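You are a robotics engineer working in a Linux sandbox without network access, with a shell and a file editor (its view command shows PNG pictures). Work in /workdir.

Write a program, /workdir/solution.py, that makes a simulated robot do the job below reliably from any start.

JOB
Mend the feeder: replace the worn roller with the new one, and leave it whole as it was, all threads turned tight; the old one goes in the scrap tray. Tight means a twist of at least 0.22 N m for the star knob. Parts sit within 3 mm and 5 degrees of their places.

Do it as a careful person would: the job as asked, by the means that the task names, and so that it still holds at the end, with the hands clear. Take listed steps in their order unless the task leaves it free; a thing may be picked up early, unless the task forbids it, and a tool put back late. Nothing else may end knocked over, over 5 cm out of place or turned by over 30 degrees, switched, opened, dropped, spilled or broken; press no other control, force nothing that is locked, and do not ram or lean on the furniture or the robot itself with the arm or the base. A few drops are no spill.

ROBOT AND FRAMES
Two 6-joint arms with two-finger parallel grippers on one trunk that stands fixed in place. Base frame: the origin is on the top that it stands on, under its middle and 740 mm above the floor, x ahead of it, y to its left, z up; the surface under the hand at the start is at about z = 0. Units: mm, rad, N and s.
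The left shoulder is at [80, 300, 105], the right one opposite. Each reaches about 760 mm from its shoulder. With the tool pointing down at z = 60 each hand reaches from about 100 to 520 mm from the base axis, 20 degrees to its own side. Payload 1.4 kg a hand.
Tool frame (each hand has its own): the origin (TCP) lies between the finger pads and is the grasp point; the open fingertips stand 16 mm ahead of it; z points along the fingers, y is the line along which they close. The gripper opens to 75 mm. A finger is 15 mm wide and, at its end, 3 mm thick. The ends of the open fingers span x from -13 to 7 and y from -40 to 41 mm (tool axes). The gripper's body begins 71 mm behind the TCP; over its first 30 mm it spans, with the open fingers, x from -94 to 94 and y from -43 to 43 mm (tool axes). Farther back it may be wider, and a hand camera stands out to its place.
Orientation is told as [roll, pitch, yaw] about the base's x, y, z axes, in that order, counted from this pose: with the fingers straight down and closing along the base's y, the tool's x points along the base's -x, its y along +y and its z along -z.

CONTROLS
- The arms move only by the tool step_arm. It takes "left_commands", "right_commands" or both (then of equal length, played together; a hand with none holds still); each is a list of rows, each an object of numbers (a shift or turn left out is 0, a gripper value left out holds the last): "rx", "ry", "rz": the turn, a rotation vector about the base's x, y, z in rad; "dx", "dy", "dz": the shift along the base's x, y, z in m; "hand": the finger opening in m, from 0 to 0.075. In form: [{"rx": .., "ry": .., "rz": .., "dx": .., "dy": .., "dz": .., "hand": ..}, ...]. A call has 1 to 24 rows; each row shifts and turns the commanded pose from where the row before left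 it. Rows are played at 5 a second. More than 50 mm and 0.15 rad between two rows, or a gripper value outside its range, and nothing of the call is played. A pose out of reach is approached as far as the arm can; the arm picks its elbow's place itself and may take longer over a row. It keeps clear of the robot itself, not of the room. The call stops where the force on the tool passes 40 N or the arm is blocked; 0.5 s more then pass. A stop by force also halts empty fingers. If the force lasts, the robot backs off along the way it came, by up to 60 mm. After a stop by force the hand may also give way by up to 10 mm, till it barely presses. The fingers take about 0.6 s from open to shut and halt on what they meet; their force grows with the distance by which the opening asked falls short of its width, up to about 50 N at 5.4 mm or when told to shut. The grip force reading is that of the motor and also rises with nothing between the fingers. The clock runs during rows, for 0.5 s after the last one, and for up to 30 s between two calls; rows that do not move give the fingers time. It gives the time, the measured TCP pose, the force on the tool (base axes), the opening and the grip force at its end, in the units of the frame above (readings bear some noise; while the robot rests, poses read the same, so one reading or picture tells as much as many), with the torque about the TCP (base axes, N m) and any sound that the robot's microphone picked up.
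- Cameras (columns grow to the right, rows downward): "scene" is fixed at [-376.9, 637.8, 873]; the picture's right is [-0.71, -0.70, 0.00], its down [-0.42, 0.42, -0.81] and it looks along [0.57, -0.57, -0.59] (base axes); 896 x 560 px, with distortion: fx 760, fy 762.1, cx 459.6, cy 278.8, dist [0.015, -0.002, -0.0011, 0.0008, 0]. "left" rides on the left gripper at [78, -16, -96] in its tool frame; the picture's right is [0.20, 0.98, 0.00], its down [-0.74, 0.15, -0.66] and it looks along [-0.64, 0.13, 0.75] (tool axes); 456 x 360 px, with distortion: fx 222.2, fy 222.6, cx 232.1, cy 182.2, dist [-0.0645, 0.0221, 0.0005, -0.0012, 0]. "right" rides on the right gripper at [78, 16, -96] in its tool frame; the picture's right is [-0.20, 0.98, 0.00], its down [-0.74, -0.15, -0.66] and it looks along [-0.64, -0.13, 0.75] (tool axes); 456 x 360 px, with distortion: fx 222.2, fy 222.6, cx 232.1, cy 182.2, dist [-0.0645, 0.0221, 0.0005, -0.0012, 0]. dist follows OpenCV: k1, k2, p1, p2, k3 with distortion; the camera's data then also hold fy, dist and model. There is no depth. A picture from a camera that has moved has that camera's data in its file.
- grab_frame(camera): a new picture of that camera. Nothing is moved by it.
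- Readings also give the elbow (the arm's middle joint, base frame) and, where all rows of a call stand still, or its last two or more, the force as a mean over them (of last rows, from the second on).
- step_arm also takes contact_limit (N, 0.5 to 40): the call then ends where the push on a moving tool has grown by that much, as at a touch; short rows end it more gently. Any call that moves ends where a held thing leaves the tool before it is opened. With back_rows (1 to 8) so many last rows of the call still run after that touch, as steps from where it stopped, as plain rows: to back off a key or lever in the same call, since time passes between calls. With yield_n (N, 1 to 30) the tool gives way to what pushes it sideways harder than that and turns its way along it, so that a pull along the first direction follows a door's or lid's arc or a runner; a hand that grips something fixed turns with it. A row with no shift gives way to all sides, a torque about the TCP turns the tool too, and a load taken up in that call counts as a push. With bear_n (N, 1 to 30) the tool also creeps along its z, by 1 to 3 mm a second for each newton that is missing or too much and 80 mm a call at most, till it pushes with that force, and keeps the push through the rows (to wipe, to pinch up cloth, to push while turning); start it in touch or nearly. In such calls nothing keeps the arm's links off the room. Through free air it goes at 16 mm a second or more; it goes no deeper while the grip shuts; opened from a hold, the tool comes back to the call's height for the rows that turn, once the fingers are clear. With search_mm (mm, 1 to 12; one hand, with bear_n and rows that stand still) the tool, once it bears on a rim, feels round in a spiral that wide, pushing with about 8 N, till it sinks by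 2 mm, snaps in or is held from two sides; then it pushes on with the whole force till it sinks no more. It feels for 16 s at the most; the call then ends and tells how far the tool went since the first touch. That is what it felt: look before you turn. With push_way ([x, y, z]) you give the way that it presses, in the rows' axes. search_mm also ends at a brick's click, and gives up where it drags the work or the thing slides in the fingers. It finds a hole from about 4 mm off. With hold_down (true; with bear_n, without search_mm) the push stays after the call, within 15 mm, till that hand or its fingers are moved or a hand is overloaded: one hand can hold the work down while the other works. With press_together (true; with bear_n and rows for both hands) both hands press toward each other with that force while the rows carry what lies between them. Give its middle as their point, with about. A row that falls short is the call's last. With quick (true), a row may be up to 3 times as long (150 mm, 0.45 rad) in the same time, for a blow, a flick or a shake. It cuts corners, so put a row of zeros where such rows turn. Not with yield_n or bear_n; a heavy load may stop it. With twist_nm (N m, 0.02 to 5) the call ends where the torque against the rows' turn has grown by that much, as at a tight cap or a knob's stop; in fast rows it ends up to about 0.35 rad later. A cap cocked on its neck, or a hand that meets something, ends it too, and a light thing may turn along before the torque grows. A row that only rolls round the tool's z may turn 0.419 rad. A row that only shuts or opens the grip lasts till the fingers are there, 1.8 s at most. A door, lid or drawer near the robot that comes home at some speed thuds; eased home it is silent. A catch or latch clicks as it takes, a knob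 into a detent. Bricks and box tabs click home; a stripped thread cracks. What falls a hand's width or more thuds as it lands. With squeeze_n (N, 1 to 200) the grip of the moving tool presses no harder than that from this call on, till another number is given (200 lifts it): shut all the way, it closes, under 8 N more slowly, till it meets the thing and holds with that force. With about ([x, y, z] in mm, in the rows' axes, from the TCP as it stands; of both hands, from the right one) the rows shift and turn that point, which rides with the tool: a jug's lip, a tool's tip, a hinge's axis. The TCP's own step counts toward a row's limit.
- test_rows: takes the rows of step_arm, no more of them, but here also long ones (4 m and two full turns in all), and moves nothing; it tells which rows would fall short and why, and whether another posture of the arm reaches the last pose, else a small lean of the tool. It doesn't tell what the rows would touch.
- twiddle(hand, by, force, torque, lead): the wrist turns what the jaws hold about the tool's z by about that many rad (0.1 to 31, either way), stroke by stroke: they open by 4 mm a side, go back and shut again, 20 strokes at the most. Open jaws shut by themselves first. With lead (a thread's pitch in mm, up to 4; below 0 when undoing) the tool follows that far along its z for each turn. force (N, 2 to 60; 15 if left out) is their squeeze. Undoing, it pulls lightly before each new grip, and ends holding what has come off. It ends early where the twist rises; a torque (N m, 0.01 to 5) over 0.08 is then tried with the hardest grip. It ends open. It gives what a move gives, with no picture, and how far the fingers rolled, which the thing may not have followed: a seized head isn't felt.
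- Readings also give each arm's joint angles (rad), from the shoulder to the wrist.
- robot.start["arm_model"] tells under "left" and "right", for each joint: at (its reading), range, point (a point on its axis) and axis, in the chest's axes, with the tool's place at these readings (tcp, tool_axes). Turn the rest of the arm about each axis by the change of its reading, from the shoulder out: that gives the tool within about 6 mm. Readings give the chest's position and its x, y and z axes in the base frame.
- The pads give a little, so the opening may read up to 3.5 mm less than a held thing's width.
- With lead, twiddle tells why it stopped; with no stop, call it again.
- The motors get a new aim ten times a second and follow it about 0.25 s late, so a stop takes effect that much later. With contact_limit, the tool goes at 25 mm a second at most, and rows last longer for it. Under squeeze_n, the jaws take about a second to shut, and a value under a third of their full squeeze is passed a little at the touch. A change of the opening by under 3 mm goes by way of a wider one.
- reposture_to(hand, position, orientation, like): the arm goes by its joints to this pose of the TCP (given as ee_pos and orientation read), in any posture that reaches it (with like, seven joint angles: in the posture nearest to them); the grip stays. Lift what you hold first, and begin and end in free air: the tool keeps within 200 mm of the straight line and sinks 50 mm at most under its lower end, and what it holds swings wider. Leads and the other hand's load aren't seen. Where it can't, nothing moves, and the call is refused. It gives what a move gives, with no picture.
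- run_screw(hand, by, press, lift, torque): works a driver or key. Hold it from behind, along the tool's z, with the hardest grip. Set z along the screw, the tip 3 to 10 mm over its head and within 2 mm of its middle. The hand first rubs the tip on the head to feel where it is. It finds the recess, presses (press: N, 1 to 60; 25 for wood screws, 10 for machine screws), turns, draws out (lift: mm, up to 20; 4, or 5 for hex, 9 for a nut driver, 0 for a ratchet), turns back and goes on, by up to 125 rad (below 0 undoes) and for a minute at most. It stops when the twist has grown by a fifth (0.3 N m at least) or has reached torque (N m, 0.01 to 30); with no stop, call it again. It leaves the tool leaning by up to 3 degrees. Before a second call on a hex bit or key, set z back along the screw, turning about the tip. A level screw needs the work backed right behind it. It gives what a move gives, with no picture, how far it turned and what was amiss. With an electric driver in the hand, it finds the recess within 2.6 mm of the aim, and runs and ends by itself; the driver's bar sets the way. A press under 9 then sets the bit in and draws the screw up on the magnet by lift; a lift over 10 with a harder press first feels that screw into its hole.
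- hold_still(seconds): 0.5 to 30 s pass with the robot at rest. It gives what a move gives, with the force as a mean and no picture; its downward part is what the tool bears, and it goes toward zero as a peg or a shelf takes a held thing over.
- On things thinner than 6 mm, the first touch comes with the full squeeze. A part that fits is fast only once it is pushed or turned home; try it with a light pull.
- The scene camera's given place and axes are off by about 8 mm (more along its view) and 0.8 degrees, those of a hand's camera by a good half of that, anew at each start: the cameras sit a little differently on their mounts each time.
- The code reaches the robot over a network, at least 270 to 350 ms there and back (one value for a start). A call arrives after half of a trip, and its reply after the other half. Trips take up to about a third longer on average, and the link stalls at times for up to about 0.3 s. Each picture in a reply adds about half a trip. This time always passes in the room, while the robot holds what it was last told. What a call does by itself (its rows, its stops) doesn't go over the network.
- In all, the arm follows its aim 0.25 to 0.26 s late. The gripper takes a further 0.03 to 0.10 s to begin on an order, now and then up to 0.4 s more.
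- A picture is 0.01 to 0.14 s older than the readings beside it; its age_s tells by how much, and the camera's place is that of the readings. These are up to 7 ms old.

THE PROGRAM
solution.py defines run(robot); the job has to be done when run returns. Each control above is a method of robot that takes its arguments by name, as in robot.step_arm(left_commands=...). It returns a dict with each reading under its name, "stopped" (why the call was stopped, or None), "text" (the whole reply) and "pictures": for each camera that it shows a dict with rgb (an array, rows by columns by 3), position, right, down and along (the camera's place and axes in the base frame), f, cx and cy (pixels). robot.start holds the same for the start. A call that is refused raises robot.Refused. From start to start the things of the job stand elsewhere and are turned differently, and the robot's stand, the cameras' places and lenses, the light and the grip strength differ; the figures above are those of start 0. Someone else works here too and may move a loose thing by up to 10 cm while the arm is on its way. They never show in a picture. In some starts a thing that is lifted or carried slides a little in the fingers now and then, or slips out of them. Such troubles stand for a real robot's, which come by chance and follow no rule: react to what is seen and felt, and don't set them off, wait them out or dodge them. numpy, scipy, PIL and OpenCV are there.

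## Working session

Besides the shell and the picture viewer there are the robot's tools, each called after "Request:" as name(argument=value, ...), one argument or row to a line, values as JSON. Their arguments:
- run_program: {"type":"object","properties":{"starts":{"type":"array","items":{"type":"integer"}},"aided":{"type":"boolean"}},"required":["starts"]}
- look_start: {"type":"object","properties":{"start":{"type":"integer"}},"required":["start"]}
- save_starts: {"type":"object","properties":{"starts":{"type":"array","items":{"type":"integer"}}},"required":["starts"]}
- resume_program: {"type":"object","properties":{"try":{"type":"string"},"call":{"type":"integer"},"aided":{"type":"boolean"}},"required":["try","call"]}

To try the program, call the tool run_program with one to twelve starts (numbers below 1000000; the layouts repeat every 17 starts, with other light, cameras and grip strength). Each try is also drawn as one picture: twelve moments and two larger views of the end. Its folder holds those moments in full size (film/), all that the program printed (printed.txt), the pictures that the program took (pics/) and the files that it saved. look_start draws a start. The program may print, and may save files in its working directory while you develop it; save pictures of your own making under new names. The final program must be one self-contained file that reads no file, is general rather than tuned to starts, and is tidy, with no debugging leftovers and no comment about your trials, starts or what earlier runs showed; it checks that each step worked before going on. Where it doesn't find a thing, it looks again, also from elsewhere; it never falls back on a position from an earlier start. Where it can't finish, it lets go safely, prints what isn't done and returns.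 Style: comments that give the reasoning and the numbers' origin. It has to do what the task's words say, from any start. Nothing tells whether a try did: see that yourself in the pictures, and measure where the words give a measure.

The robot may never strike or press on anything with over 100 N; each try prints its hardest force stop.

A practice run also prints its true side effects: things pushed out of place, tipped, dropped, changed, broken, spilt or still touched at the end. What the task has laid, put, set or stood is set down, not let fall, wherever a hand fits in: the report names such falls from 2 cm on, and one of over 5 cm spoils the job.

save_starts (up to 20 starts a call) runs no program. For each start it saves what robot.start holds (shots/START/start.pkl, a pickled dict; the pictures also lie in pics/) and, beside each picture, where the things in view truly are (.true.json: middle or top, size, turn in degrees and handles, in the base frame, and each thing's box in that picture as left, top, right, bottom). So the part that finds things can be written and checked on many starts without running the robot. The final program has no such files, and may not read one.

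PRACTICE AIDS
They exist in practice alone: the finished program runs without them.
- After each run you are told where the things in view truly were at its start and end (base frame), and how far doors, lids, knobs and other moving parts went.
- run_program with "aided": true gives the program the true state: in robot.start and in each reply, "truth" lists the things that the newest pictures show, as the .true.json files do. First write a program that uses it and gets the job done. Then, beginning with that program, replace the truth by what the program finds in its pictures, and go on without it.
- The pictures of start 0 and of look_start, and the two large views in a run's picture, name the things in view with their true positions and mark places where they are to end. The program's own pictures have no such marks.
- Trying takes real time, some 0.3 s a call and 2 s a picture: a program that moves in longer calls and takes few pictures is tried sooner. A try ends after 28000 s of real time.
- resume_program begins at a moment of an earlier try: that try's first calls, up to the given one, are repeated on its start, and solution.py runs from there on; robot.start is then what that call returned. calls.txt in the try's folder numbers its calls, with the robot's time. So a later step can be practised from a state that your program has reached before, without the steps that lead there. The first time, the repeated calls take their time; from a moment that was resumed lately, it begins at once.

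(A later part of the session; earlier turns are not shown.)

```bash
cd /workdir; ls; ls dev dev/parts; wc -l dev/parts/*.py
```

```text
dev
pics
runs
shots
solution.py
start0
dev:
Ts.pkl
Ts2.pkl
__pycache__
build.py
dev.sh
ed.py
fits.pkl
head.txt
lib.py
many.sh
many2.sh
mock.py
mont.py
parts
parts_013
parts_014
parts_015
parts_016
replay.py
spy.py
t_b.py
t_ba.py
t_ba2.py
t_col.py
t_crop.py
t_err.py
t_err2.py
t_find.py
t_fing.py
t_fit.py
t_held.py
t_lay.py
t_loc.py
t_m2.py
t_model.py
t_mount.py
t_play.py
t_play2.py
t_reach.py
t_reach2.py
t_rect.py
t_refit.py
t_show.py
t_tray.py
t_tri.py
t_truth.py
t_v1.py
t_z.py
wrap.py
xlib.py
xlib2.py
xlib3.py

dev/parts:
10_geom.py
20_cam.py
30_model.py
40_fit.py
45_find.py
50_arm.py
60_bench.py
70_scout.py
80_handle.py
85_knob.py
90_job.py
   132 dev/parts/10_geom.py
   101 dev/parts/20_cam.py
   171 dev/parts/30_model.py
   231 dev/parts/40_fit.py
   138 dev/parts/45_find.py
   269 dev/parts/50_arm.py
   180 dev/parts/60_bench.py
   283 dev/parts/70_scout.py
   304 dev/parts/80_handle.py
   191 dev/parts/85_knob.py
   151 dev/parts/90_job.py
  2151 total
```

```bash
cd /workdir; cat dev/head.txt; cat dev/parts/10_geom.py dev/parts/20_cam.py dev/parts/30_model.py
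```

```text
"""Mends the feeder: takes off the knobs, the bar and the worn roller's collar, scraps the worn roller, and
builds it all up again with the new one. Lengths are in mm, angles in rad, poses are 4x4 matrices.

The arms read degrees wrong, so every close picture is fitted to the feeder's known outline and corrects
them. Every step checks its result and can be begun again from the state that it finds."""
from itertools import chain, combinations, product

import numpy as np
import cv2
from scipy.spatial import ConvexHull
from scipy.spatial.transform import Rotation

# ---------------------------------------------------------------- poses (4x4, mm and rad)

UP = np.array([0.0, 0.0, 1.0])
TOOL_DOWN = np.diag([-1.0, 1.0, -1.0])      # the tool's axes at orientation [0, 0, 0]


def rot(vector):
    return cv2.Rodrigues(np.asarray(vector, float))[0]


def rotvec(matrix):
    return Rotation.from_matrix(matrix).as_rotvec()


def pose(axes=None, place=(0, 0, 0)):
    T = np.eye(4)
    if axes is not None:
        T[:3, :3] = axes
    T[:3, 3] = place
    return T


def inv(T):
    return pose(T[:3, :3].T, -T[:3, :3].T @ T[:3, 3])


def apply(T, points):
    return np.asarray(points, float) @ T[:3, :3].T + T[:3, 3]


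def shifted(T, by):
    return pose(T[:3, :3], T[:3, 3] + by)


def unit(v):
    v = np.asarray(v, float)
    return v / np.maximum(np.linalg.norm(v, axis=-1, keepdims=True), 1e-12)


def wrap(angle, period=2 * np.pi):
    return (angle + period / 2) % period - period / 2


def tool_pose(place, yaw=0.0, lean=0.0):
    """Fingers down, turned by yaw, then leaned about their closing line (over 0: tips away from the camera)."""
    return pose(rot(yaw * UP) @ rot([0, -lean, 0]) @ TOOL_DOWN, place)


def yaw_of(T):
    """A tool's or a part's turn about the vertical, told by its y axis: the line that the grip closes along."""
    return np.arctan2(-T[0, 1], T[1, 1])


def upright(place, yaw=0.0):
    return pose(rot(yaw * UP), place)


def tilt_of(T):
    return np.arccos(np.clip(T[2, 2], -1, 1))


def gap(A, B):
    """Shift and turn, both in base axes, that lead from pose A to pose B."""
    return B[:3, 3] - A[:3, 3], rotvec(B[:3, :3] @ A[:3, :3].T)


# ---------------------------------------------------------------- kinematics

class Chain:
    """One arm's joints as robot.start["arm_model"] tells them, moved into the base frame."""

    def __init__(self, model, chest):
        used = [i for i, axis in enumerate(model["axis"]) if np.linalg.norm(axis) > 0.5]
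        self.used = used
        self.rest = np.array(model["at"])[used]
        self.range = np.array(model["range"])[used]
        self.points = np.array(model["point"])[used] + chest
        self.axes = unit(np.array(model["axis"])[used])
        u, _, vt = np.linalg.svd(np.array(model["tool_axes"]).T)
        self.tool = pose(u @ vt, np.array(model["tcp"]) + chest)

    def forward(self, q):
        """The tool's pose, and each joint's point and axis."""
        R, t = np.eye(3), np.zeros(3)
        points, axes = np.empty((6, 3)), np.empty((6, 3))
        for i in range(6):
            points[i], axes[i] = R @ self.points[i] + t, R @ self.axes[i]
            step = rot(self.axes[i] * (q[i] - self.rest[i]))
            t = t + R @ (self.points[i] - step @ self.points[i])
            R = R @ step
        return pose(R, t) @ self.tool, points, axes

    @staticmethod
    def jacobian(T, points, axes):
        return np.vstack([np.cross(axes, T[:3, 3] - points).T, axes.T])

    def first_guess(self, T):
        q = self.rest.copy()
        offset = T[:3, 3] - self.points[0]
        heading = np.arctan2(offset[1], offset[0])
        rest = self.tool[:3, 3] - self.points[0]
        q[0] += (heading - np.arctan2(rest[1], rest[0])) * self.axes[0, 2]
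        q[5] += wrap(yaw_of(T) - heading) * np.sign(self.axes[5, 2])
        return q

    def solve(self, T, near=None):
        """Joint angles for a tool pose in the elbow-up posture, ranges not minded; None if too far."""
        q = self.first_guess(T) if near is None else near
        weight = np.array([1, 1, 1, 200, 200, 200.0])
        for _ in range(25):
            now, points, axes = self.forward(q)
            miss = np.concatenate(gap(now, T)) * weight
            if np.linalg.norm(miss) < 0.05:
                return q
            J = self.jacobian(now, points, axes) * weight[:, None]
            step = np.linalg.solve(J.T @ J + 4 * np.eye(6), J.T @ miss)
            q = q + step / max(1.0, np.abs(step).max() / 0.4)
        return None

    def room(self, q):
        """The least way (rad) that any joint has left; below 0 if out of reach."""
        return -1.0 if q is None else float(min((q - self.range[:, 0]).min(), (self.range[:, 1] - q).min()))

    def rates(self, q):
        return self.jacobian(*self.forward(q))

# ---------------------------------------------------------------- pictures

class View:
    """One picture with its lens and its place T (columns: right, down, along)."""

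    def __init__(self, picture):
        self.rgb = np.ascontiguousarray(picture["rgb"])
        self.height, self.width = self.rgb.shape[:2]
        self.K = np.array([[picture["f"], 0, picture["cx"]],
                           [0, picture.get("fy", picture["f"]), picture["cy"]], [0, 0, 1.0]])
        self.dist = np.array(picture.get("dist", np.zeros(5)), float)
        u, _, vt = np.linalg.svd(np.array([picture["right"], picture["down"], picture["along"]], float).T)
        self.given = pose(u @ vt, picture["position"])
        self.T = self.given

    def pixels(self, local):
        """Pixels of points that are given in the camera's own axes."""
        depth = np.maximum(local[..., 2], 1e-3)
        x, y = np.clip(local[..., 0] / depth, -3, 3), np.clip(local[..., 1] / depth, -3, 3)
        k1, k2, p1, p2, k3 = self.dist
        r2 = x * x + y * y
        radial = 1 + r2 * (k1 + r2 * (k2 + r2 * k3))
        u = x * radial + 2 * p1 * x * y + p2 * (r2 + 2 * x * x)
        v = y * radial + p1 * (r2 + 2 * y * y) + 2 * p2 * x * y
        return np.stack([u * self.K[0, 0] + self.K[0, 2], v * self.K[1, 1] + self.K[1, 2]], -1)

    def project(self, points):
        return self.pixels(apply(inv(self.T), points))

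    def rays(self, pixels):
        """Directions through pixels, in the camera's own axes, with a depth of 1."""
        flat = cv2.undistortPoints(np.asarray(pixels, float).reshape(-1, 1, 2), self.K, self.dist)[:, 0]
        return np.column_stack([flat, np.ones(len(flat))])

    def on_level(self, pixels, z):
        """Where the rays through pixels meet the level plane at height z."""
        rays = self.rays(pixels) @ self.T[:3, :3].T
        reach = (z - self.T[2, 3]) / np.minimum(rays[:, 2], -1e-3)
        return self.T[:3, 3] + rays * reach[:, None]

    def inside(self, pixels, border=1.0):
        u, v = pixels[..., 0], pixels[..., 1]
        return (u >= border) & (v >= border) & (u <= self.width - 1 - border) & (v <= self.height - 1 - border)


def sample(image, pixels):
    """An image's values at any array of pixels, interpolated."""
    flat = pixels.reshape(1, -1, 2).astype(np.float32)
    parts = [cv2.remap(image, flat[:, i:i + 30000], None, cv2.INTER_LINEAR, borderMode=cv2.BORDER_REPLICATE)[0]
             for i in range(0, flat.shape[1], 30000)]
    if not parts:
        return np.zeros(pixels.shape[:-1] + image.shape[2:], image.dtype)
    return np.concatenate(parts).reshape(pixels.shape[:-1] + image.shape[2:])


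# Each material in log colour, counted from the bench top in the same picture, which cancels the
# light and the camera's cast: least and most brightness, log(R/G), log(B/G), and their spread.
MATERIALS = {
    "bench": (-1.1, 0.5, 0.00, 0.00, 0.030, 0.040),
    "shade": (-2.2, -0.5, 0.02, -0.04, 0.050, 0.070),
    "green": (-1.3, 0.3, -0.26, 0.11, 0.055, 0.050),
    "blue": (-1.7, 0.3, -0.55, 0.52, 0.130, 0.130),
    "red": (-1.6, 0.4, 0.68, 0.14, 0.240, 0.075),
    "black": (-2.6, -0.65, -0.14, 0.21, 0.070, 0.080),
    "alu": (-0.6, 0.9, -0.13, 0.19, 0.060, 0.070),
    "steel": (-1.0, 0.4, -0.15, 0.17, 0.060, 0.070),
    "white": (-0.4, 0.9, -0.16, 0.21, 0.040, 0.050),
    "worn": (-1.5, 0.1, 0.08, -0.34, 0.070, 0.130),
    "brass": (-1.5, 0.4, 0.13, -0.50, 0.090, 0.200),
}


def log_colour(rgb):
    logs = np.log(cv2.GaussianBlur(rgb.astype(np.float32), (0, 0), 0.7) + 8)   # 8 tames the grain in the dark
    return np.dstack([logs.mean(2), logs[..., 0] - logs[..., 1], logs[..., 2] - logs[..., 1]])


def bench_colour(view, raw):
    """The commonest orange among the pixels that look at the bench within the arms' reach."""
    grid = np.mgrid[2:view.width:4, 2:view.height:4].reshape(2, -1).T
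    spot = view.on_level(grid, 0)
    colour = raw[grid[:, 1], grid[:, 0]]
    colour = colour[(np.abs(spot[:, 0] - 270) < 250) & (np.abs(spot[:, 1]) < 600) & (colour[:, 0] > 3.8)
                    & (colour[:, 2] < -0.03) & (colour[:, 1] < 0.45)]
    warmth = colour[:, 1] - colour[:, 2]
    if len(colour) < 300 or np.percentile(warmth, 85) < 0.15:
        return None
    middle = np.median(colour[warmth > np.percentile(warmth, 85) - 0.08], 0)
    for width in (0.08, 0.05, 0.04):
        near = np.linalg.norm(colour[:, 1:] - middle[1:], axis=1) < width
        if near.any():
            middle = np.median(colour[near], 0)
    return middle


def likeness(colour, material):
    """From 0 to 1: how well colours suit a material."""
    low, high, a, b, spread_a, spread_b = MATERIALS[material]
    off = np.maximum(np.maximum(low - colour[..., 0], colour[..., 0] - high), 0) / 0.15
    return np.exp(-0.5 * (off ** 2 + ((colour[..., 1] - a) / spread_a) ** 2 + ((colour[..., 2] - b) / spread_b) ** 2))

# ---------------------------------------------------------------- shapes

class Solid:
    """A convex body of one material; the parts are unions of these."""

    def __init__(self, points, material):
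        hull = ConvexHull(points)
        self.points = np.asarray(points, float)[hull.vertices]
        self.planes = hull.equations[np.unique(np.round(hull.equations, 3), axis=0, return_index=True)[1]]
        self.middle = (self.points.min(0) + self.points.max(0)) / 2
        self.radius = np.linalg.norm(self.points - self.middle, axis=1).max()
        self.material = material

    def hit(self, origin, rays):
        """How far each unit ray goes till it enters the body; inf if it misses."""
        result = np.full(len(rays), np.inf)
        to = self.middle - origin
        near = np.flatnonzero(to @ to - (rays @ to) ** 2 < self.radius ** 2)
        if len(near):
            rate = rays[near] @ self.planes[:, :3].T
            rate[np.abs(rate) < 1e-9] = 1e-9
            t = -(self.planes[:, :3] @ origin + self.planes[:, 3]) / rate
            enter = np.where(rate < 0, t, -np.inf).max(1)
            leave = np.where(rate > 0, t, np.inf).min(1)
            result[near] = np.where((enter <= leave) & (enter > 0), enter, np.inf)
        return result


def turned(profile, material, at=(0, 0), sides=32, phase=0.0):
    """A body of revolution about an upright axis, from its (radius, height) pairs."""
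    angles = phase + np.arange(sides) * 2 * np.pi / sides
    return Solid([[at[0] + r * np.cos(a), at[1] + r * np.sin(a), z] for r, z in profile for a in angles], material)


def rod(radius, low, high, material, at=(0, 0), bevel=0.0, sides=32):
    profile = [(radius, low + bevel), (radius, high - bevel)]
    if bevel:
        profile += [(radius - bevel, low), (radius - bevel, high)]
    return turned(profile, material, at, sides)


def block(low, high, material, bevel=0.0):
    low, high = np.array(low, float), np.array(high, float)
    points = []
    for corner in np.ndindex(2, 2, 2):
        inward = bevel * (1 - 2 * np.array(corner))
        for axis in range(3):
            points.append(np.where(corner, high, low) + inward * (np.arange(3) != axis))
    return Solid(points, material)


def corners(solids):
    return np.vstack([solid.points for solid in solids])


def skin(solids, step=9.0):
    """Points all over the solids: their corners and, on those with few corners, lines between them."""
    lines = [np.linspace(a, b, int(np.linalg.norm(b - a) / step) + 2) for solid in solids if len(solid.points) <= 8
             for a, b in combinations(solid.points, 2)]
    return np.unique(np.round(np.vstack(lines + [corners(solids)]) * 2) / 2, axis=0)


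class Item:
    """A thing's solids and its pose."""

    def __init__(self, name, solids, T):
        self.name, self.solids, self.T = name, solids, T


class Kind:
    """A sort of part. It is gripped along its y, grip_height over its underside, and looks the same
    after a turn by period. rests are the tilts (rad, about its x) at which it can lie on a level."""

    def __init__(self, solids, period, rests=(0.0,), grip_height=None):
        self.solids, self.period, self.grip_height = solids, period, grip_height
        self.material, self.skin = solids[0].material, skin(solids)
        self.size = np.ptp(self.skin, axis=0)
        self.middle = np.array([0, 0, self.size[2] / 2])
        self.tilts, self.rests = rests, [self.grounded(pose(rot([tilt, 0, 0]))) for tilt in rests]

    def footing(self, T):
        """The point under its middle that is as high as its lowest point."""
        return np.r_[apply(T, self.middle)[:2], apply(T, self.skin)[:, 2].min()]

    def grounded(self, T):
        return shifted(T, -self.footing(T))

    def lying(self, rest, step):
        """Its poses in one of its rests around the origin, turned in steps of about this size."""
        period = self.period if abs(rest[2, 2]) > 0.99 else 2 * np.pi
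        for yaw in np.linspace(-period / 2, period / 2, max(int(period / step), 1), endpoint=False):
            yield upright((0, 0, 0), yaw if period > step else 0.0) @ rest


# The feeder's own frame: origin on the bench under the middle shaft, y along the bar, the label
# toward -x. All sizes (mm) are measured on the parts from close pictures.
SHAFTS, STUDS = (-60.0, 0.0, 60.0), (-115.0, 115.0)
ROLLER_SEAT, COLLAR_SEAT, BAR_SEAT, KNOB_SEAT = 22.0, 64.0, 83.0, 97.0
PLATE_TOP, SHAFT_TOP, STUD_TOP = 16.3, 95.0, 107.5
PITCH, THREAD_TOP = 1.25, 105.0      # M8; a knob takes the thread with its underside at this height
ROLLER_STOPS = (ROLLER_SEAT, SHAFT_TOP)

FRAME = [block([-49.8, -144.4, 0], [49.8, 144.4, PLATE_TOP], "green", 2.7),
         block([-47.2, -50, 16], [-32.9, 50, 16.5], "white")]
FRAME += [turned([(6.2, 16), (6.2, 20.7)], "black", (x, y), 6) for x in (-35.9, 35.9) for y in (-134, 134)]
FRAME += [rod(9.8, 16, BAR_SEAT, "steel", (0, y)) for y in STUDS]
FRAME += [rod(4, BAR_SEAT, STUD_TOP, "steel", (0, y), 0.7, 16) for y in STUDS]
FRAME += [rod(5, 16, SHAFT_TOP, "steel", (0, y), 1.3, 16) for y in SHAFTS]

# The loose parts have their origin in the middle of their underside. A grip height leaves the finger
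# tips, 6 mm below it, clear of what the part stands on. A knob on its side may lean on its hub, at 64 degrees.
HUB = [rod(13, 0.0, 0.3, "white"), rod(13, 41.9, 42.2, "white"), rod(6, -0.1, 0.3, "black"), rod(6, 42, 42.3, "black")]
HOLES = [rod(5.5 if x in SHAFTS else 4.8, -0.05, 14.05, "black", (x, 0), sides=20) for x in SHAFTS + STUDS]
LOBES = [rod(6.5, 13, 26, "black", (12.5 * np.cos(a), 12.5 * np.sin(a)), 1.5, 16) for a in np.arange(6) * np.pi / 3]
ROUND = 1e-3
ROLLER = Kind([rod(23.9, 0.1, 42.1, "blue", bevel=1.75)] + HUB, ROUND, (0, np.pi / 2), 27)
WORN = Kind([turned([(r, 21.1 + end * z) for r, z in ((21.8, 0), (23.9, 14), (23.9, 19.2), (22.2, 21))], "worn")
             for end in (1, -1)] + HUB, ROUND, (0, np.pi / 2), 27)
COLLAR = Kind([rod(12, 0, 18, "brass")], ROUND, (0, np.pi / 2), 10)
BAR = Kind([block([-135, -16, 0], [135, 16, 14], "alu")] + HOLES, np.pi, (0,), 9)
KNOB = Kind([rod(10, 0, 13, "black"), rod(15, 13, 26, "black", bevel=1.5, sides=18)] + LOBES,
            np.pi / 3, (0, np.pi, np.radians(64), np.pi / 2), 14)
TRAY_FLOOR = 4.0
TRAY = Kind([block([-65, -65, 0], [65, 65, TRAY_FLOOR], "red")]
            + [block([-65, a, 0], [65, a + 4, 35], "red") for a in (-65, 61)]
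            + [block([a, -65, 0], [a + 4, 65, 35], "red") for a in (-65, 61)], np.pi / 2)

# Where each part sits in the feeder's frame, and the whole feeder as one body to search for.
ROLLER_SEATS = [upright([0, y, ROLLER_SEAT]) for y in SHAFTS]
COLLAR_SEATS = [upright([0, y, COLLAR_SEAT]) for y in SHAFTS]
BAR_SEATS = [upright([0, 0, BAR_SEAT], np.pi / 2)]
KNOB_SEATS = [upright([0, y, KNOB_SEAT], np.pi / 2) for y in STUDS]
FEEDER = Kind(FRAME + [Solid(apply(seat, solid.points), solid.material) for kind, seats in (
    (ROLLER, ROLLER_SEATS), (COLLAR, COLLAR_SEATS), (BAR, BAR_SEATS), (KNOB, KNOB_SEATS))
    for seat in seats for solid in kind.solids[:2]], np.pi)

# The left hand's fingers as its camera sees them, measured at several openings: from the root along
# the outer edge to the tip and back along the inner edge, y counted from the pad's face. The right
# hand is its mirror image.
FINGER_LINES = {
    -1: np.array([[7.2, -24.6, -56.9], [6.9, -6.4, -12.7], [6.3, -1.9, 15.0], [5.0, 0.7, 15.5],
                  [-8.7, 0.8, 12.3], [-59.1, -2.3, -41.6]]),
    1: np.array([[7.5, 22.4, -52.7], [7.1, 6.2, -12.4], [6.7, 1.7, 14.4], [4.3, 0.1, 16.5],
                 [-6.8, -0.4, 15.2], [-59.2, 3.0, -41.5]]),
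}
# One finger and the gripper's body, a little too large, for what they hide.
FINGER = {side: [Solid(np.array([[8, -1, 17], [8, 4, 17], [-10, -1, 17], [-10, 4, 17], [8, -1, -13], [8, 8, -13],
                                 [-37, 0, -13]]) * [1, side, 1], "black"),
                 Solid(np.array([[8, -1, -13], [8, 8, -13], [-37, 0, -13], [8, 27, -57], [8, 27, -75], [8, 0, -75],
                                 [-78, 1, -57], [-78, 27, -57]]) * [1, side, 1], "black")] for side in (-1, 1)}
PALM = [block([-90, -66, -95], [14, 66, -65], "black")]


# An arm's foot plate, the post between the arms, and the corners of a ball as thick as their joints.
FOOT_PLATE = [block([-30, -102, 0], [46, 102, 1], "black")]
POST = Item("robot", [rod(45, 0, 100, "black", sides=12)], np.eye(4))
BALL = 45 * unit(np.vstack([np.eye(3), -np.eye(3), np.array(list(np.ndindex(2, 2, 2))) - 0.5]))
RIDING = ("robot", "held")      # the names of the items that move with a hand's camera


def gripper_items(T, width):
    return [Item("robot", PALM, T)] + [Item("robot", FINGER[s], T @ pose(None, [0, s * width / 2, 0])) for s in (-1, 1)]


GRIP_POINT = np.array([0.0, 0.0, 10.0])      # in the tool frame, 6 mm short of the finger tips
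FINGER_SKIN = {side: skin(FINGER[side]) for side in (-1, 1)}
# The body as the robot's data give it, up to where only the camera's stalk goes on, and the fingers'
# rail, which hangs 22 mm lower on the far side.
BODY_SKIN = np.hstack([np.mgrid[-94:16:12j, -45:45:10j, -101:-71:2j].reshape(3, -1),
                       np.mgrid[-96:-68:5j, -46:46:13j, -49:-49:1j].reshape(3, -1)]).T
```

```bash
cd /workdir; cat dev/parts/40_fit.py dev/parts/45_find.py
```

```text
# ---------------------------------------------------------------- fitting shapes to pictures

def cast(view, items, pixels):
    """For each pixel the distance to what it sees, and that solid's number in the list of
    (item, solid) pairs that is returned with them; -1 stands for the bench."""
    rays = unit(view.rays(pixels)) @ view.T[:3, :3].T
    origin = view.T[:3, 3]
    depth = np.where(rays[:, 2] < 0, -origin[2] / np.minimum(rays[:, 2], -1e-6), 1e6)
    seen, pairs = np.full(len(pixels), -1), []
    for item in items:
        local_origin, local_rays = apply(inv(item.T), origin), rays @ item.T[:3, :3]
        for solid in item.solids:
            distance = solid.hit(local_origin, local_rays)
            nearer = distance < depth
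            depth[nearer], seen[nearer] = distance[nearer], len(pairs)
            pairs.append((item, solid))
    return depth, seen, pairs


def outline(view, item, solid, step):
    """Points (base frame) along a solid's silhouette, with their pixels and outward normals."""
    local = apply(inv(view.T) @ item.T, solid.points)
    if local[:, 2].min() < 5:
        return None
    flat = local[:, :2] / local[:, 2:]
    a = cv2.convexHull(flat.astype(np.float32), returnPoints=False)[:, 0]
    b = np.roll(a, -1)
    lengths = np.linalg.norm(flat[b] - flat[a], axis=1) * view.K[0, 0] + 1e-9
    ends = np.r_[0, np.cumsum(lengths)]
    count = int(np.clip(ends[-1] / step, 10, 600))
    along = (np.arange(count) + 0.5) * ends[-1] / count
    k = np.searchsorted(ends, along) - 1
    a, b, share = a[k], b[k], (along - ends[k]) / lengths[k]
    share = share * local[a, 2] / (share * local[a, 2] + (1 - share) * local[b, 2])   # undoes the perspective
    run = solid.points[b] - solid.points[a]
    points = apply(item.T, solid.points[a] + share[:, None] * run)
    pixels = view.project(points)
    tangent = unit(view.project(points + 0.1 * unit(run) @ item.T[:3, :3].T) - pixels)
    keep = view.inside(pixels, 4)
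    return points[keep], pixels[keep], np.column_stack([tangent[:, 1], -tangent[:, 0]])[keep]


def contrast(inner, outer):
    """The change of colour to expect from one material to another. Brightness counts only at
    black and white things: on the others it is mostly shading."""
    low, high, a, b = np.array(MATERIALS[outer][:4]) - np.array(MATERIALS[inner][:4])
    telling = {inner, outer} & {"black", "white"} and not {inner, outer} & {"blue", "worn", "brass", "red"}
    return np.array([0.35 * np.clip((low + high) / 2, -1, 1) if telling else 0.0, a, b])


def visible_edges(view, targets, items, step):
    """The stretches of the targets' outlines that nothing hides and that part two colours."""
    found = [(item, solid, outline(view, item, solid, step)) for item in targets for solid in item.solids]
    found = [entry for entry in found if entry[2] is not None and len(entry[2][0])]
    if not found:
        return None
    points, pixels, normals = (np.vstack([entry[2][k] for entry in found]) for k in range(3))
    depth, seen, pairs = cast(view, items, np.vstack([pixels + k * normals for k in (-0.8, 0.8, 3.0)]))
    depth, seen = depth.reshape(3, -1), seen.reshape(3, -1)
    own = np.concatenate([[pairs.index((item, solid))] * len(line[0]) for item, solid, line in found])
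    names = list(MATERIALS)
    kind = np.array([names.index(solid.material) for _, solid in pairs] + [names.index("bench")])
    of_hand = np.array([item.name == "robot" for item, _ in pairs] + [False])
    table = np.array([[contrast(inner, outer) for outer in names] for inner in names])
    change = table[kind[own], kind[seen[1]]]
    keep = ((seen[0] == own) & (depth[1] > depth[0] - 6) & (kind[seen[1]] == kind[seen[2]]) & ~of_hand[seen[2]]
            & (np.linalg.norm(change, axis=1) > 0.13))
    return (points[keep], pixels[keep], normals[keep], change[keep]) if keep.sum() >= 6 else None


def find_edges(view, pixels, normals, change, reach):
    """How far out along each normal the expected edge lies (px), and whether there is one."""
    steps = np.arange(-reach - 2, reach + 2.01, 0.5)
    lines = pixels[:, None] + steps[None, :, None] * normals[:, None]
    side = np.column_stack([-normals[:, 1], normals[:, 0]])[:, None]
    both = np.dstack([view.rgb.astype(np.float32)]), view.colour
    rgb, colour = ((sample(image, lines - side) + sample(image, lines) + sample(image, lines + side)) / 3
                   for image in both)
    slope = rgb[:, 4:-2] - rgb[:, 2:-4]
    grey = slope.mean(2)
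    slope = np.sqrt(grey ** 2 + 3 * ((slope - grey[..., None]) ** 2).sum(2))   # hue counts more than shading
    across = (colour[:, 7:-1] + colour[:, 8:] - colour[:, 1:-7] - colour[:, :-8]) * [0.175, 0.5, 0.5]
    agree = np.clip((across * change[:, None]).sum(2) / (change ** 2).sum(1)[:, None], 0, 0.8)
    before, here, after, steps = slope[:, :-2], slope[:, 1:-1], slope[:, 2:], steps[4:-4]
    score = agree * np.sqrt(np.minimum(here, 40)) * np.exp(-0.5 * (steps / reach) ** 2)
    score[(here < before) | (here < after) | (here < 3) | (agree < 0.25)] = 0
    best = np.arange(len(pixels)), score.argmax(1)
    bend = np.minimum(before[best] - 2 * here[best] + after[best], -1e-6)
    return steps[best[1]] + 0.25 * (before[best] - after[best]) / bend, score[best] > 0


def twist_pose(twist, pivot):
    """The motion that shifts by twist[:3] and turns by twist[3:] about the pivot."""
    R = rot(twist[3:])
    return pose(R, pivot + twist[:3] - R @ pivot)


def twist_of(motion, pivot):
    return np.r_[apply(motion, pivot) - pivot, rotvec(motion[:3, :3])]


class Fit:
    """What a picture tells of a pose: the share of the outline that was found in it, how many points
    that are, and the information (inverse covariance) on a twist about the pivot. least is that share
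    for the level shift that is borne out the worst: a bar that has slid lengthwise keeps its long edges."""
    share, least, count, info = 0.0, 0.0, 0, np.zeros((6, 6))


def align(view, targets, items, pivot, spread, reaches, start=None, camera=False, step=3.0):
    """Moves the targets (or, with camera, the camera and the items that ride with it) till
    their outlines lie on the picture's edges. spread is the covariance of that motion as a twist
    about the pivot, and start the twist by which they have been moved already."""
    fit, prior = Fit(), np.linalg.inv(spread)
    done = np.eye(4) if start is None else twist_pose(start, pivot)
    for reach in reaches:
        edges = visible_edges(view, targets, items, step)
        if edges is None:
            return Fit()
        points, pixels, normals, change = edges
        offset, found = find_edges(view, pixels, normals, change, reach)
        rates = np.empty((len(points), 6))
        for k in range(6):
            nudge = np.eye(6)[k] * (0.05 if k < 3 else 5e-4)
            moved = view.project(apply(twist_pose(-nudge if camera else nudge, pivot), points))
            rates[:, k] = ((moved - pixels) * normals).sum(1) / nudge[k]
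        # Edges are found to 0.3 px, but some ten neighbours share an error, so each counts as 1 px.
        so_far, twist = twist_of(done, pivot), np.zeros(6)
        for scale in np.geomspace(max(reach, 1.0), max(0.5, reach / 5), 6):
            weight = found / (1 + ((offset - rates @ twist) / scale) ** 2)
            info = rates.T @ (rates * weight[:, None])
            twist = np.linalg.solve(info + prior, rates.T @ (weight * offset) - prior @ so_far)
        motion = twist_pose(twist, pivot)
        done = motion @ done
        if camera:
            view.T = motion @ view.T
        for item in items:
            if item.name in RIDING if camera else item in targets:
                item.T = motion @ item.T
        good = found & (np.abs(offset - rates @ twist) < 1.0)
        fit.share, fit.count, fit.info = good.mean(), int(good.sum()), info
    ways = np.linspace(0, np.pi, 36, endpoint=False)
    telling = (rates[:, :2] @ [np.cos(ways), np.sin(ways)]) ** 2
    fit.least = (telling[good].sum(0) / (telling.sum(0) + 1e-9)).min()
    return fit


def likeness_map(view, material, hidden, cell):
    """How much each cell of the picture speaks for (over 0) or against a material."""
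    value = likeness(view.colour, material).astype(np.float32)
    value = cv2.resize(value, (view.width // cell, view.height // cell), interpolation=cv2.INTER_AREA)
    return np.where(hidden, 0, np.minimum(value, 0.6) - 0.2).astype(np.float32)


def cells(view, cell, border=0):
    rows, columns = view.height // cell + 2 * border, view.width // cell + 2 * border
    grid = np.stack(np.meshgrid(np.arange(columns), np.arange(rows)), -1)
    return ((grid - border + 0.5) * cell - 0.5).reshape(-1, 2), (rows, columns)


def rough_turn(view, targets, items, span, cell=4):
    """The turn of a hand's camera (base axes), within span px, that best lays the targets' colours
    on the picture's. From afar a wrong place of the camera looks the same as a turn."""
    border = int(np.ceil(span / cell))
    pixels, shape = cells(view, cell)
    _, seen, _ = cast(view, [item for item in items if item.name in RIDING], pixels)
    hidden = (seen >= 0).reshape(shape)
    pixels, shape = cells(view, cell, border)
    _, seen, pairs = cast(view, [item for item in items if item.name not in RIDING], pixels)
    worth = {"blue": 2.0, "green": 1.0, "black": 1.5, "alu": 0.7, "white": 1.5, "worn": 2.0}
    layers = {m: np.array([item in targets and solid.material == m for item, solid in pairs] + [False])[seen]
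              .reshape(shape) * np.float32(w) for m, w in worth.items()}
    around = cv2.dilate((sum(layers.values()) > 0).astype(np.uint8), np.ones((7, 7), np.uint8))
    layers["bench"] = (around * (seen < 0).reshape(shape)).astype(np.float32) * 0.7
    maps = {m: likeness_map(view, m, hidden, cell) for m in layers}
    centre = (view.K[:2, 2] + 0.5) / cell - 0.5 + border
    best = (-np.inf, None)
    for roll in np.radians([0, -3, 3, -6, 6]):
        warp = cv2.getRotationMatrix2D(tuple(centre), np.degrees(roll), 1.0)
        score = sum(cv2.matchTemplate(cv2.warpAffine(layers[m], warp, shape[::-1]), maps[m], cv2.TM_CCORR)
                    for m in layers)
        _, top, _, at = cv2.minMaxLoc(score)
        if top > best[0]:
            best = top, (np.array(at) - border) * cell, roll, warp
    # The turn that carries the layers' pixels to where they were found, fitted over those pixels.
    _, shift, roll, warp = best
    was = pixels[(around > 0).ravel()][::7]
    if len(was) < 3:
        return np.zeros(3)
    now = ((((was + 0.5) / cell - 0.5 + border) @ warp[:, :2].T + warp[:, 2]) - border + 0.5) * cell - 0.5 - shift
    turn = Rotation.align_vectors(unit(view.rays(was)), unit(view.rays(now)))[0].as_rotvec()
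    return view.T[:3, :3] @ turn


def fit_mount(shots, mount, mirrored):
    """The camera's pose in the tool frame, from the fingers' outlines in pictures at known openings.
    The given mount is some 5 mm off, which would go straight into every grip."""
    flip = np.array([1, -1 if mirrored else 1, 1])

    def lines(width):
        points, runs, sides = [], [], []
        for side, line in FINGER_LINES.items():
            for k, count in enumerate((12, 7, 2, 4, 14)[:5 if width > 60 else 3]):
                share = (np.arange(count) + 0.5) / count * (0.8 if k == 4 else 0.86) + (0 if k == 4 else 0.07)
                points.append(line[k] + [0, side * width / 2, 0] + share[:, None] * (line[k + 1] - line[k]))
                runs += [unit(line[k + 1] - line[k])] * count
                sides += [-side * flip[1]] * count
        return np.vstack(points) * flip, np.array(runs) * flip, np.array(sides)

    prior = np.diag([1 / 4.0 ** 2] * 3 + [1 / 0.004 ** 2] * 3)
    total, share = np.zeros(6), 0.0
    for reach in (22, 16, 10, 6, 4, 3, 2):
        rates, offsets = [], []
        for view, width in shots:
            points, runs, sides = lines(width)
            at = lambda twist: view.pixels(apply(inv(twist_pose(twist, mount[:3, 3]) @ mount), points))
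            pixels = at(total)
            tangent = unit(view.pixels(apply(inv(twist_pose(total, mount[:3, 3]) @ mount), points + 0.1 * runs)) - pixels)
            normals = np.column_stack([tangent[:, 1], -tangent[:, 0]]) * sides[:, None]
            offset, found = find_edges(view, pixels, normals, np.tile([0.3, 0.03, -0.03], (len(points), 1)), reach)
            nudges = np.diag([0.05] * 3 + [5e-4] * 3)
            rates.append(np.column_stack([((at(total + n) - pixels) * normals).sum(1) / n.sum() for n in nudges])[found])
            offsets.append(offset[found])
        rates, offsets, twist = np.vstack(rates), np.concatenate(offsets), np.zeros(6)
        for scale in np.geomspace(reach, max(0.4, reach / 5), 6):
            weight = 2 / (1 + ((offsets - rates @ twist) / scale) ** 2)
            twist = np.linalg.solve(rates.T @ (rates * weight[:, None]) + prior,
                                    rates.T @ (weight * offsets) - prior @ total)
        total = total + twist
        share = (np.abs(offsets - rates @ twist) < 1).sum() / sum(len(lines(width)[0]) for _, width in shots)
    return twist_pose(total, mount[:3, 3]) @ mount, share


# ---------------------------------------------------------------- finding things by colour and shape

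def suits(colour, material):
    """From 0 to 1; full where a colour is within one and a half spreads of the material's."""
    value = np.minimum(likeness(colour, material) / 0.3, 1).astype(np.float32)
    return np.maximum(value, suits(colour, "shade")) if material == "bench" else value


def materials_seen(view, items, pixels):
    """For each pixel the material that it should show, and how far away. The robot has many colours."""
    depth, seen, pairs = cast(view, items, pixels.reshape(-1, 2))
    names = ["robot" if item.name in RIDING else solid.material for item, solid in pairs] + ["bench"]
    return np.array(names)[seen].reshape(pixels.shape[:-1]), depth.reshape(pixels.shape[:-1])


def widen(mask, by):
    return cv2.dilate(mask.astype(np.uint8), cv2.getStructuringElement(cv2.MORPH_ELLIPSE, (2 * by + 1,) * 2)) > 0


def accounted_for(colour, known, slack):
    """Where a known thing, give or take some cells, explains the colour."""
    result = widen(known == "robot", slack)
    for material in set(known.flat) - {"robot", "bench"}:
        result |= widen(known == material, slack) & (suits(colour, material) > 0.5)
    return result


def patches(view, kind, others, levels, expected=None):
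    """Places on the levels where the picture shows a patch of the kind's colour that is about large
    enough, and that none of the known things accounts for. For each level, the likeliest come first."""
    pixels, shape = cells(view, 2)
    coarse, coarse_shape = cells(view, 6)
    known = materials_seen(view, others, coarse.reshape(coarse_shape + (2,)))[0]
    known = known[np.ix_(*(np.minimum(np.arange(n) // 3, most - 1) for n, most in zip(shape, coarse_shape)))]
    colour = sample(view.colour, pixels).reshape(shape + (3,))
    mask = (suits(colour, kind.material) > 0.5) & ~accounted_for(colour, known, 3)
    for level in levels:
        places = view.on_level(pixels, level + kind.middle[2]).reshape(shape + (3,))
        near = mask & (np.abs(places[..., 0] - 280) < 380) & (np.abs(places[..., 1]) < 800)
        count, labels = cv2.connectedComponents(cv2.morphologyEx(near.astype(np.uint8), cv2.MORPH_OPEN, np.ones((2, 2))))
        area = (2 * np.linalg.norm(places - view.T[:3, 3], axis=2) / view.K[0, 0]) ** 2
        sums = [np.bincount(labels.ravel(), (area * value).ravel(), count)[1:] for value in (1, *places.transpose(2, 0, 1))]
        share = sums[0] / np.prod(np.sort(kind.size)[1:])
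        centres = np.column_stack([sums[1] / sums[0], sums[2] / sums[0], np.full(count - 1, level)])
        odd = np.abs(np.log(share)) + (0 if expected is None else np.linalg.norm(centres - expected, axis=1) / 150)
        yield from centres[[k for k in np.argsort(odd) if 0.06 < share[k] < 6][:5]]


class Patch:
    """The picture laid flat around a place, at a kind's mid height, to be compared with its shape."""

    def __init__(self, view, kind, others, place, span):
        self.view, self.kind, self.place = view, kind, place
        self.cell = np.clip(kind.size.max() / 28, 1.2, 4.5)
        centre = place + kind.middle
        slant = np.linalg.norm((view.T[:3, 3] - centre)[:2]) / max(view.T[2, 3] - centre[2], 1)
        half = int((np.hypot(*kind.size[:2]) / 2 + kind.size[2] * min(slant, 2) * 0.7) / self.cell) + 6
        self.free = int(span / self.cell)
        self.window = np.s_[self.free:self.free + 2 * half + 1, self.free:self.free + 2 * half + 1]
        steps = np.arange(-half - self.free, half + self.free + 1) * self.cell
        points = centre + np.dstack([*np.meshgrid(steps, steps), np.zeros((len(steps),) * 2)])
        self.pixels = view.project(points)
        known, self.depth = materials_seen(view, others, self.pixels)
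        self.covered = self.depth < np.linalg.norm(points - view.T[:3, 3], axis=2) - kind.size[2] / 2
        colour = sample(view.colour, self.pixels)
        self.suits = {m: suits(colour, m) for m in {solid.material for solid in kind.solids}}
        own = self.suits[kind.material]
        self.suits["bench"] = np.where(known == "bench", suits(colour, "bench"), 1 - own)
        # What would look the same without the thing tells nothing.
        self.telling = view.inside(self.pixels) & ~widen(known == "robot", 2) & ~(accounted_for(colour, known, 2) & (own > 0.5))

    def layers(self, T):
        """Where each material shows with the thing at T ("bench" is a rim around it), and how far away."""
        seen, depth = materials_seen(self.view, [Item("", self.kind.solids, T)], self.pixels[self.window])
        layers = {m: seen == m for m in self.suits}
        layers["bench"] = widen(seen != "bench", 5) & ~widen(seen != "bench", 1)
        return layers, depth

    def slide(self, lying):
        """Slides the shape over the picture; gives the best score and the pose there. The rim can only
        count against it, or bare bench would outdo a thing that is mostly hidden."""
        weight = self.telling & ~self.covered
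        worth = {m: (value - 1) * 0.6 if m == "bench" else value - 0.45 for m, value in self.suits.items()}
        score = sum(cv2.matchTemplate(worth[m] * weight, layer.astype(np.float32), cv2.TM_CCORR)
                    for m, layer in self.layers(shifted(lying, self.place))[0].items())
        _, top, _, at = cv2.minMaxLoc(score)
        return top, shifted(lying, self.place + np.r_[np.subtract(at, self.free) * self.cell, 0])


def judge(view, kind, T, others):
    """For a thing that should be at T: the share of it in sight, and how much of that, and of a rim
    around it, has the right colour."""
    patch = Patch(view, kind, others, kind.footing(T), 0)
    layers, depth = patch.layers(T)
    right = sum(patch.suits[m] * layer for m, layer in layers.items())
    rim = layers.pop("bench") & patch.telling
    whole = np.any(list(layers.values()), axis=0)
    inside = whole & patch.telling & (depth < patch.depth + 1)
    if not inside.any() or not rim.any():
        return 0.0, 0.0
    return inside.sum() / whole.sum(), right[inside].mean() * right[rim].mean()


def refine(view, item, others, reaches=(6, 4, 3, 2), shift=5.0, rise=1.0, turn=0.15, tilt=0.002):
    """Fits a thing at rest to the picture's edges; the keywords tell how far off it may be."""
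    spread = np.diag(np.array([shift, shift, rise, tilt, tilt, turn]) ** 2)
    pivot = apply(item.T, corners(item.solids)).mean(0)
    return align(view, [item], others + [item], pivot, spread, reaches, step=2.0)


def guesses(view, kind, others, place, least):
    """For each way of lying, the pose near a place that suits the picture best, if it suits it at all."""
    size = kind.size.max()
    patch = Patch(view, kind, others, place, 0.6 * size)
    for rest in kind.rests:
        # With this step of turn the ends are 6 mm off at the most.
        _, T = max(map(patch.slide, kind.lying(rest, np.clip(24 / size, 0.12, 0.3))), key=lambda found: found[0])
        sight, match = judge(view, kind, T, others)
        if sight > 0.15 and match > least:
            yield T


def feeder_in(view, levels):
    """The feeder's pose in a picture, or None. A camera that looks at a flat angle, and is tilted by a
    degree, puts the bench 25 mm too high or low and the feeder 80 mm off. So the feeder's height is left
    free, and its size tells the distance. Half of it may be hidden; a false match has a tenth of the edges."""
    best = (100, None)
    for place in patches(view, FEEDER, view.robot, levels):
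        for T in guesses(view, FEEDER, view.robot, place, 0.1):
            item = Item("", FEEDER.solids, T)
            fit = refine(view, item, view.robot, (10, 8, 6, 4, 3, 2, 2), shift=40, rise=15, tilt=0.01)
            if fit.share > 0.3 and fit.count > best[0]:
                best = fit.count, item.T
            if fit.share > 0.55 and fit.count > 150:
                return item.T
    return best[1]
```

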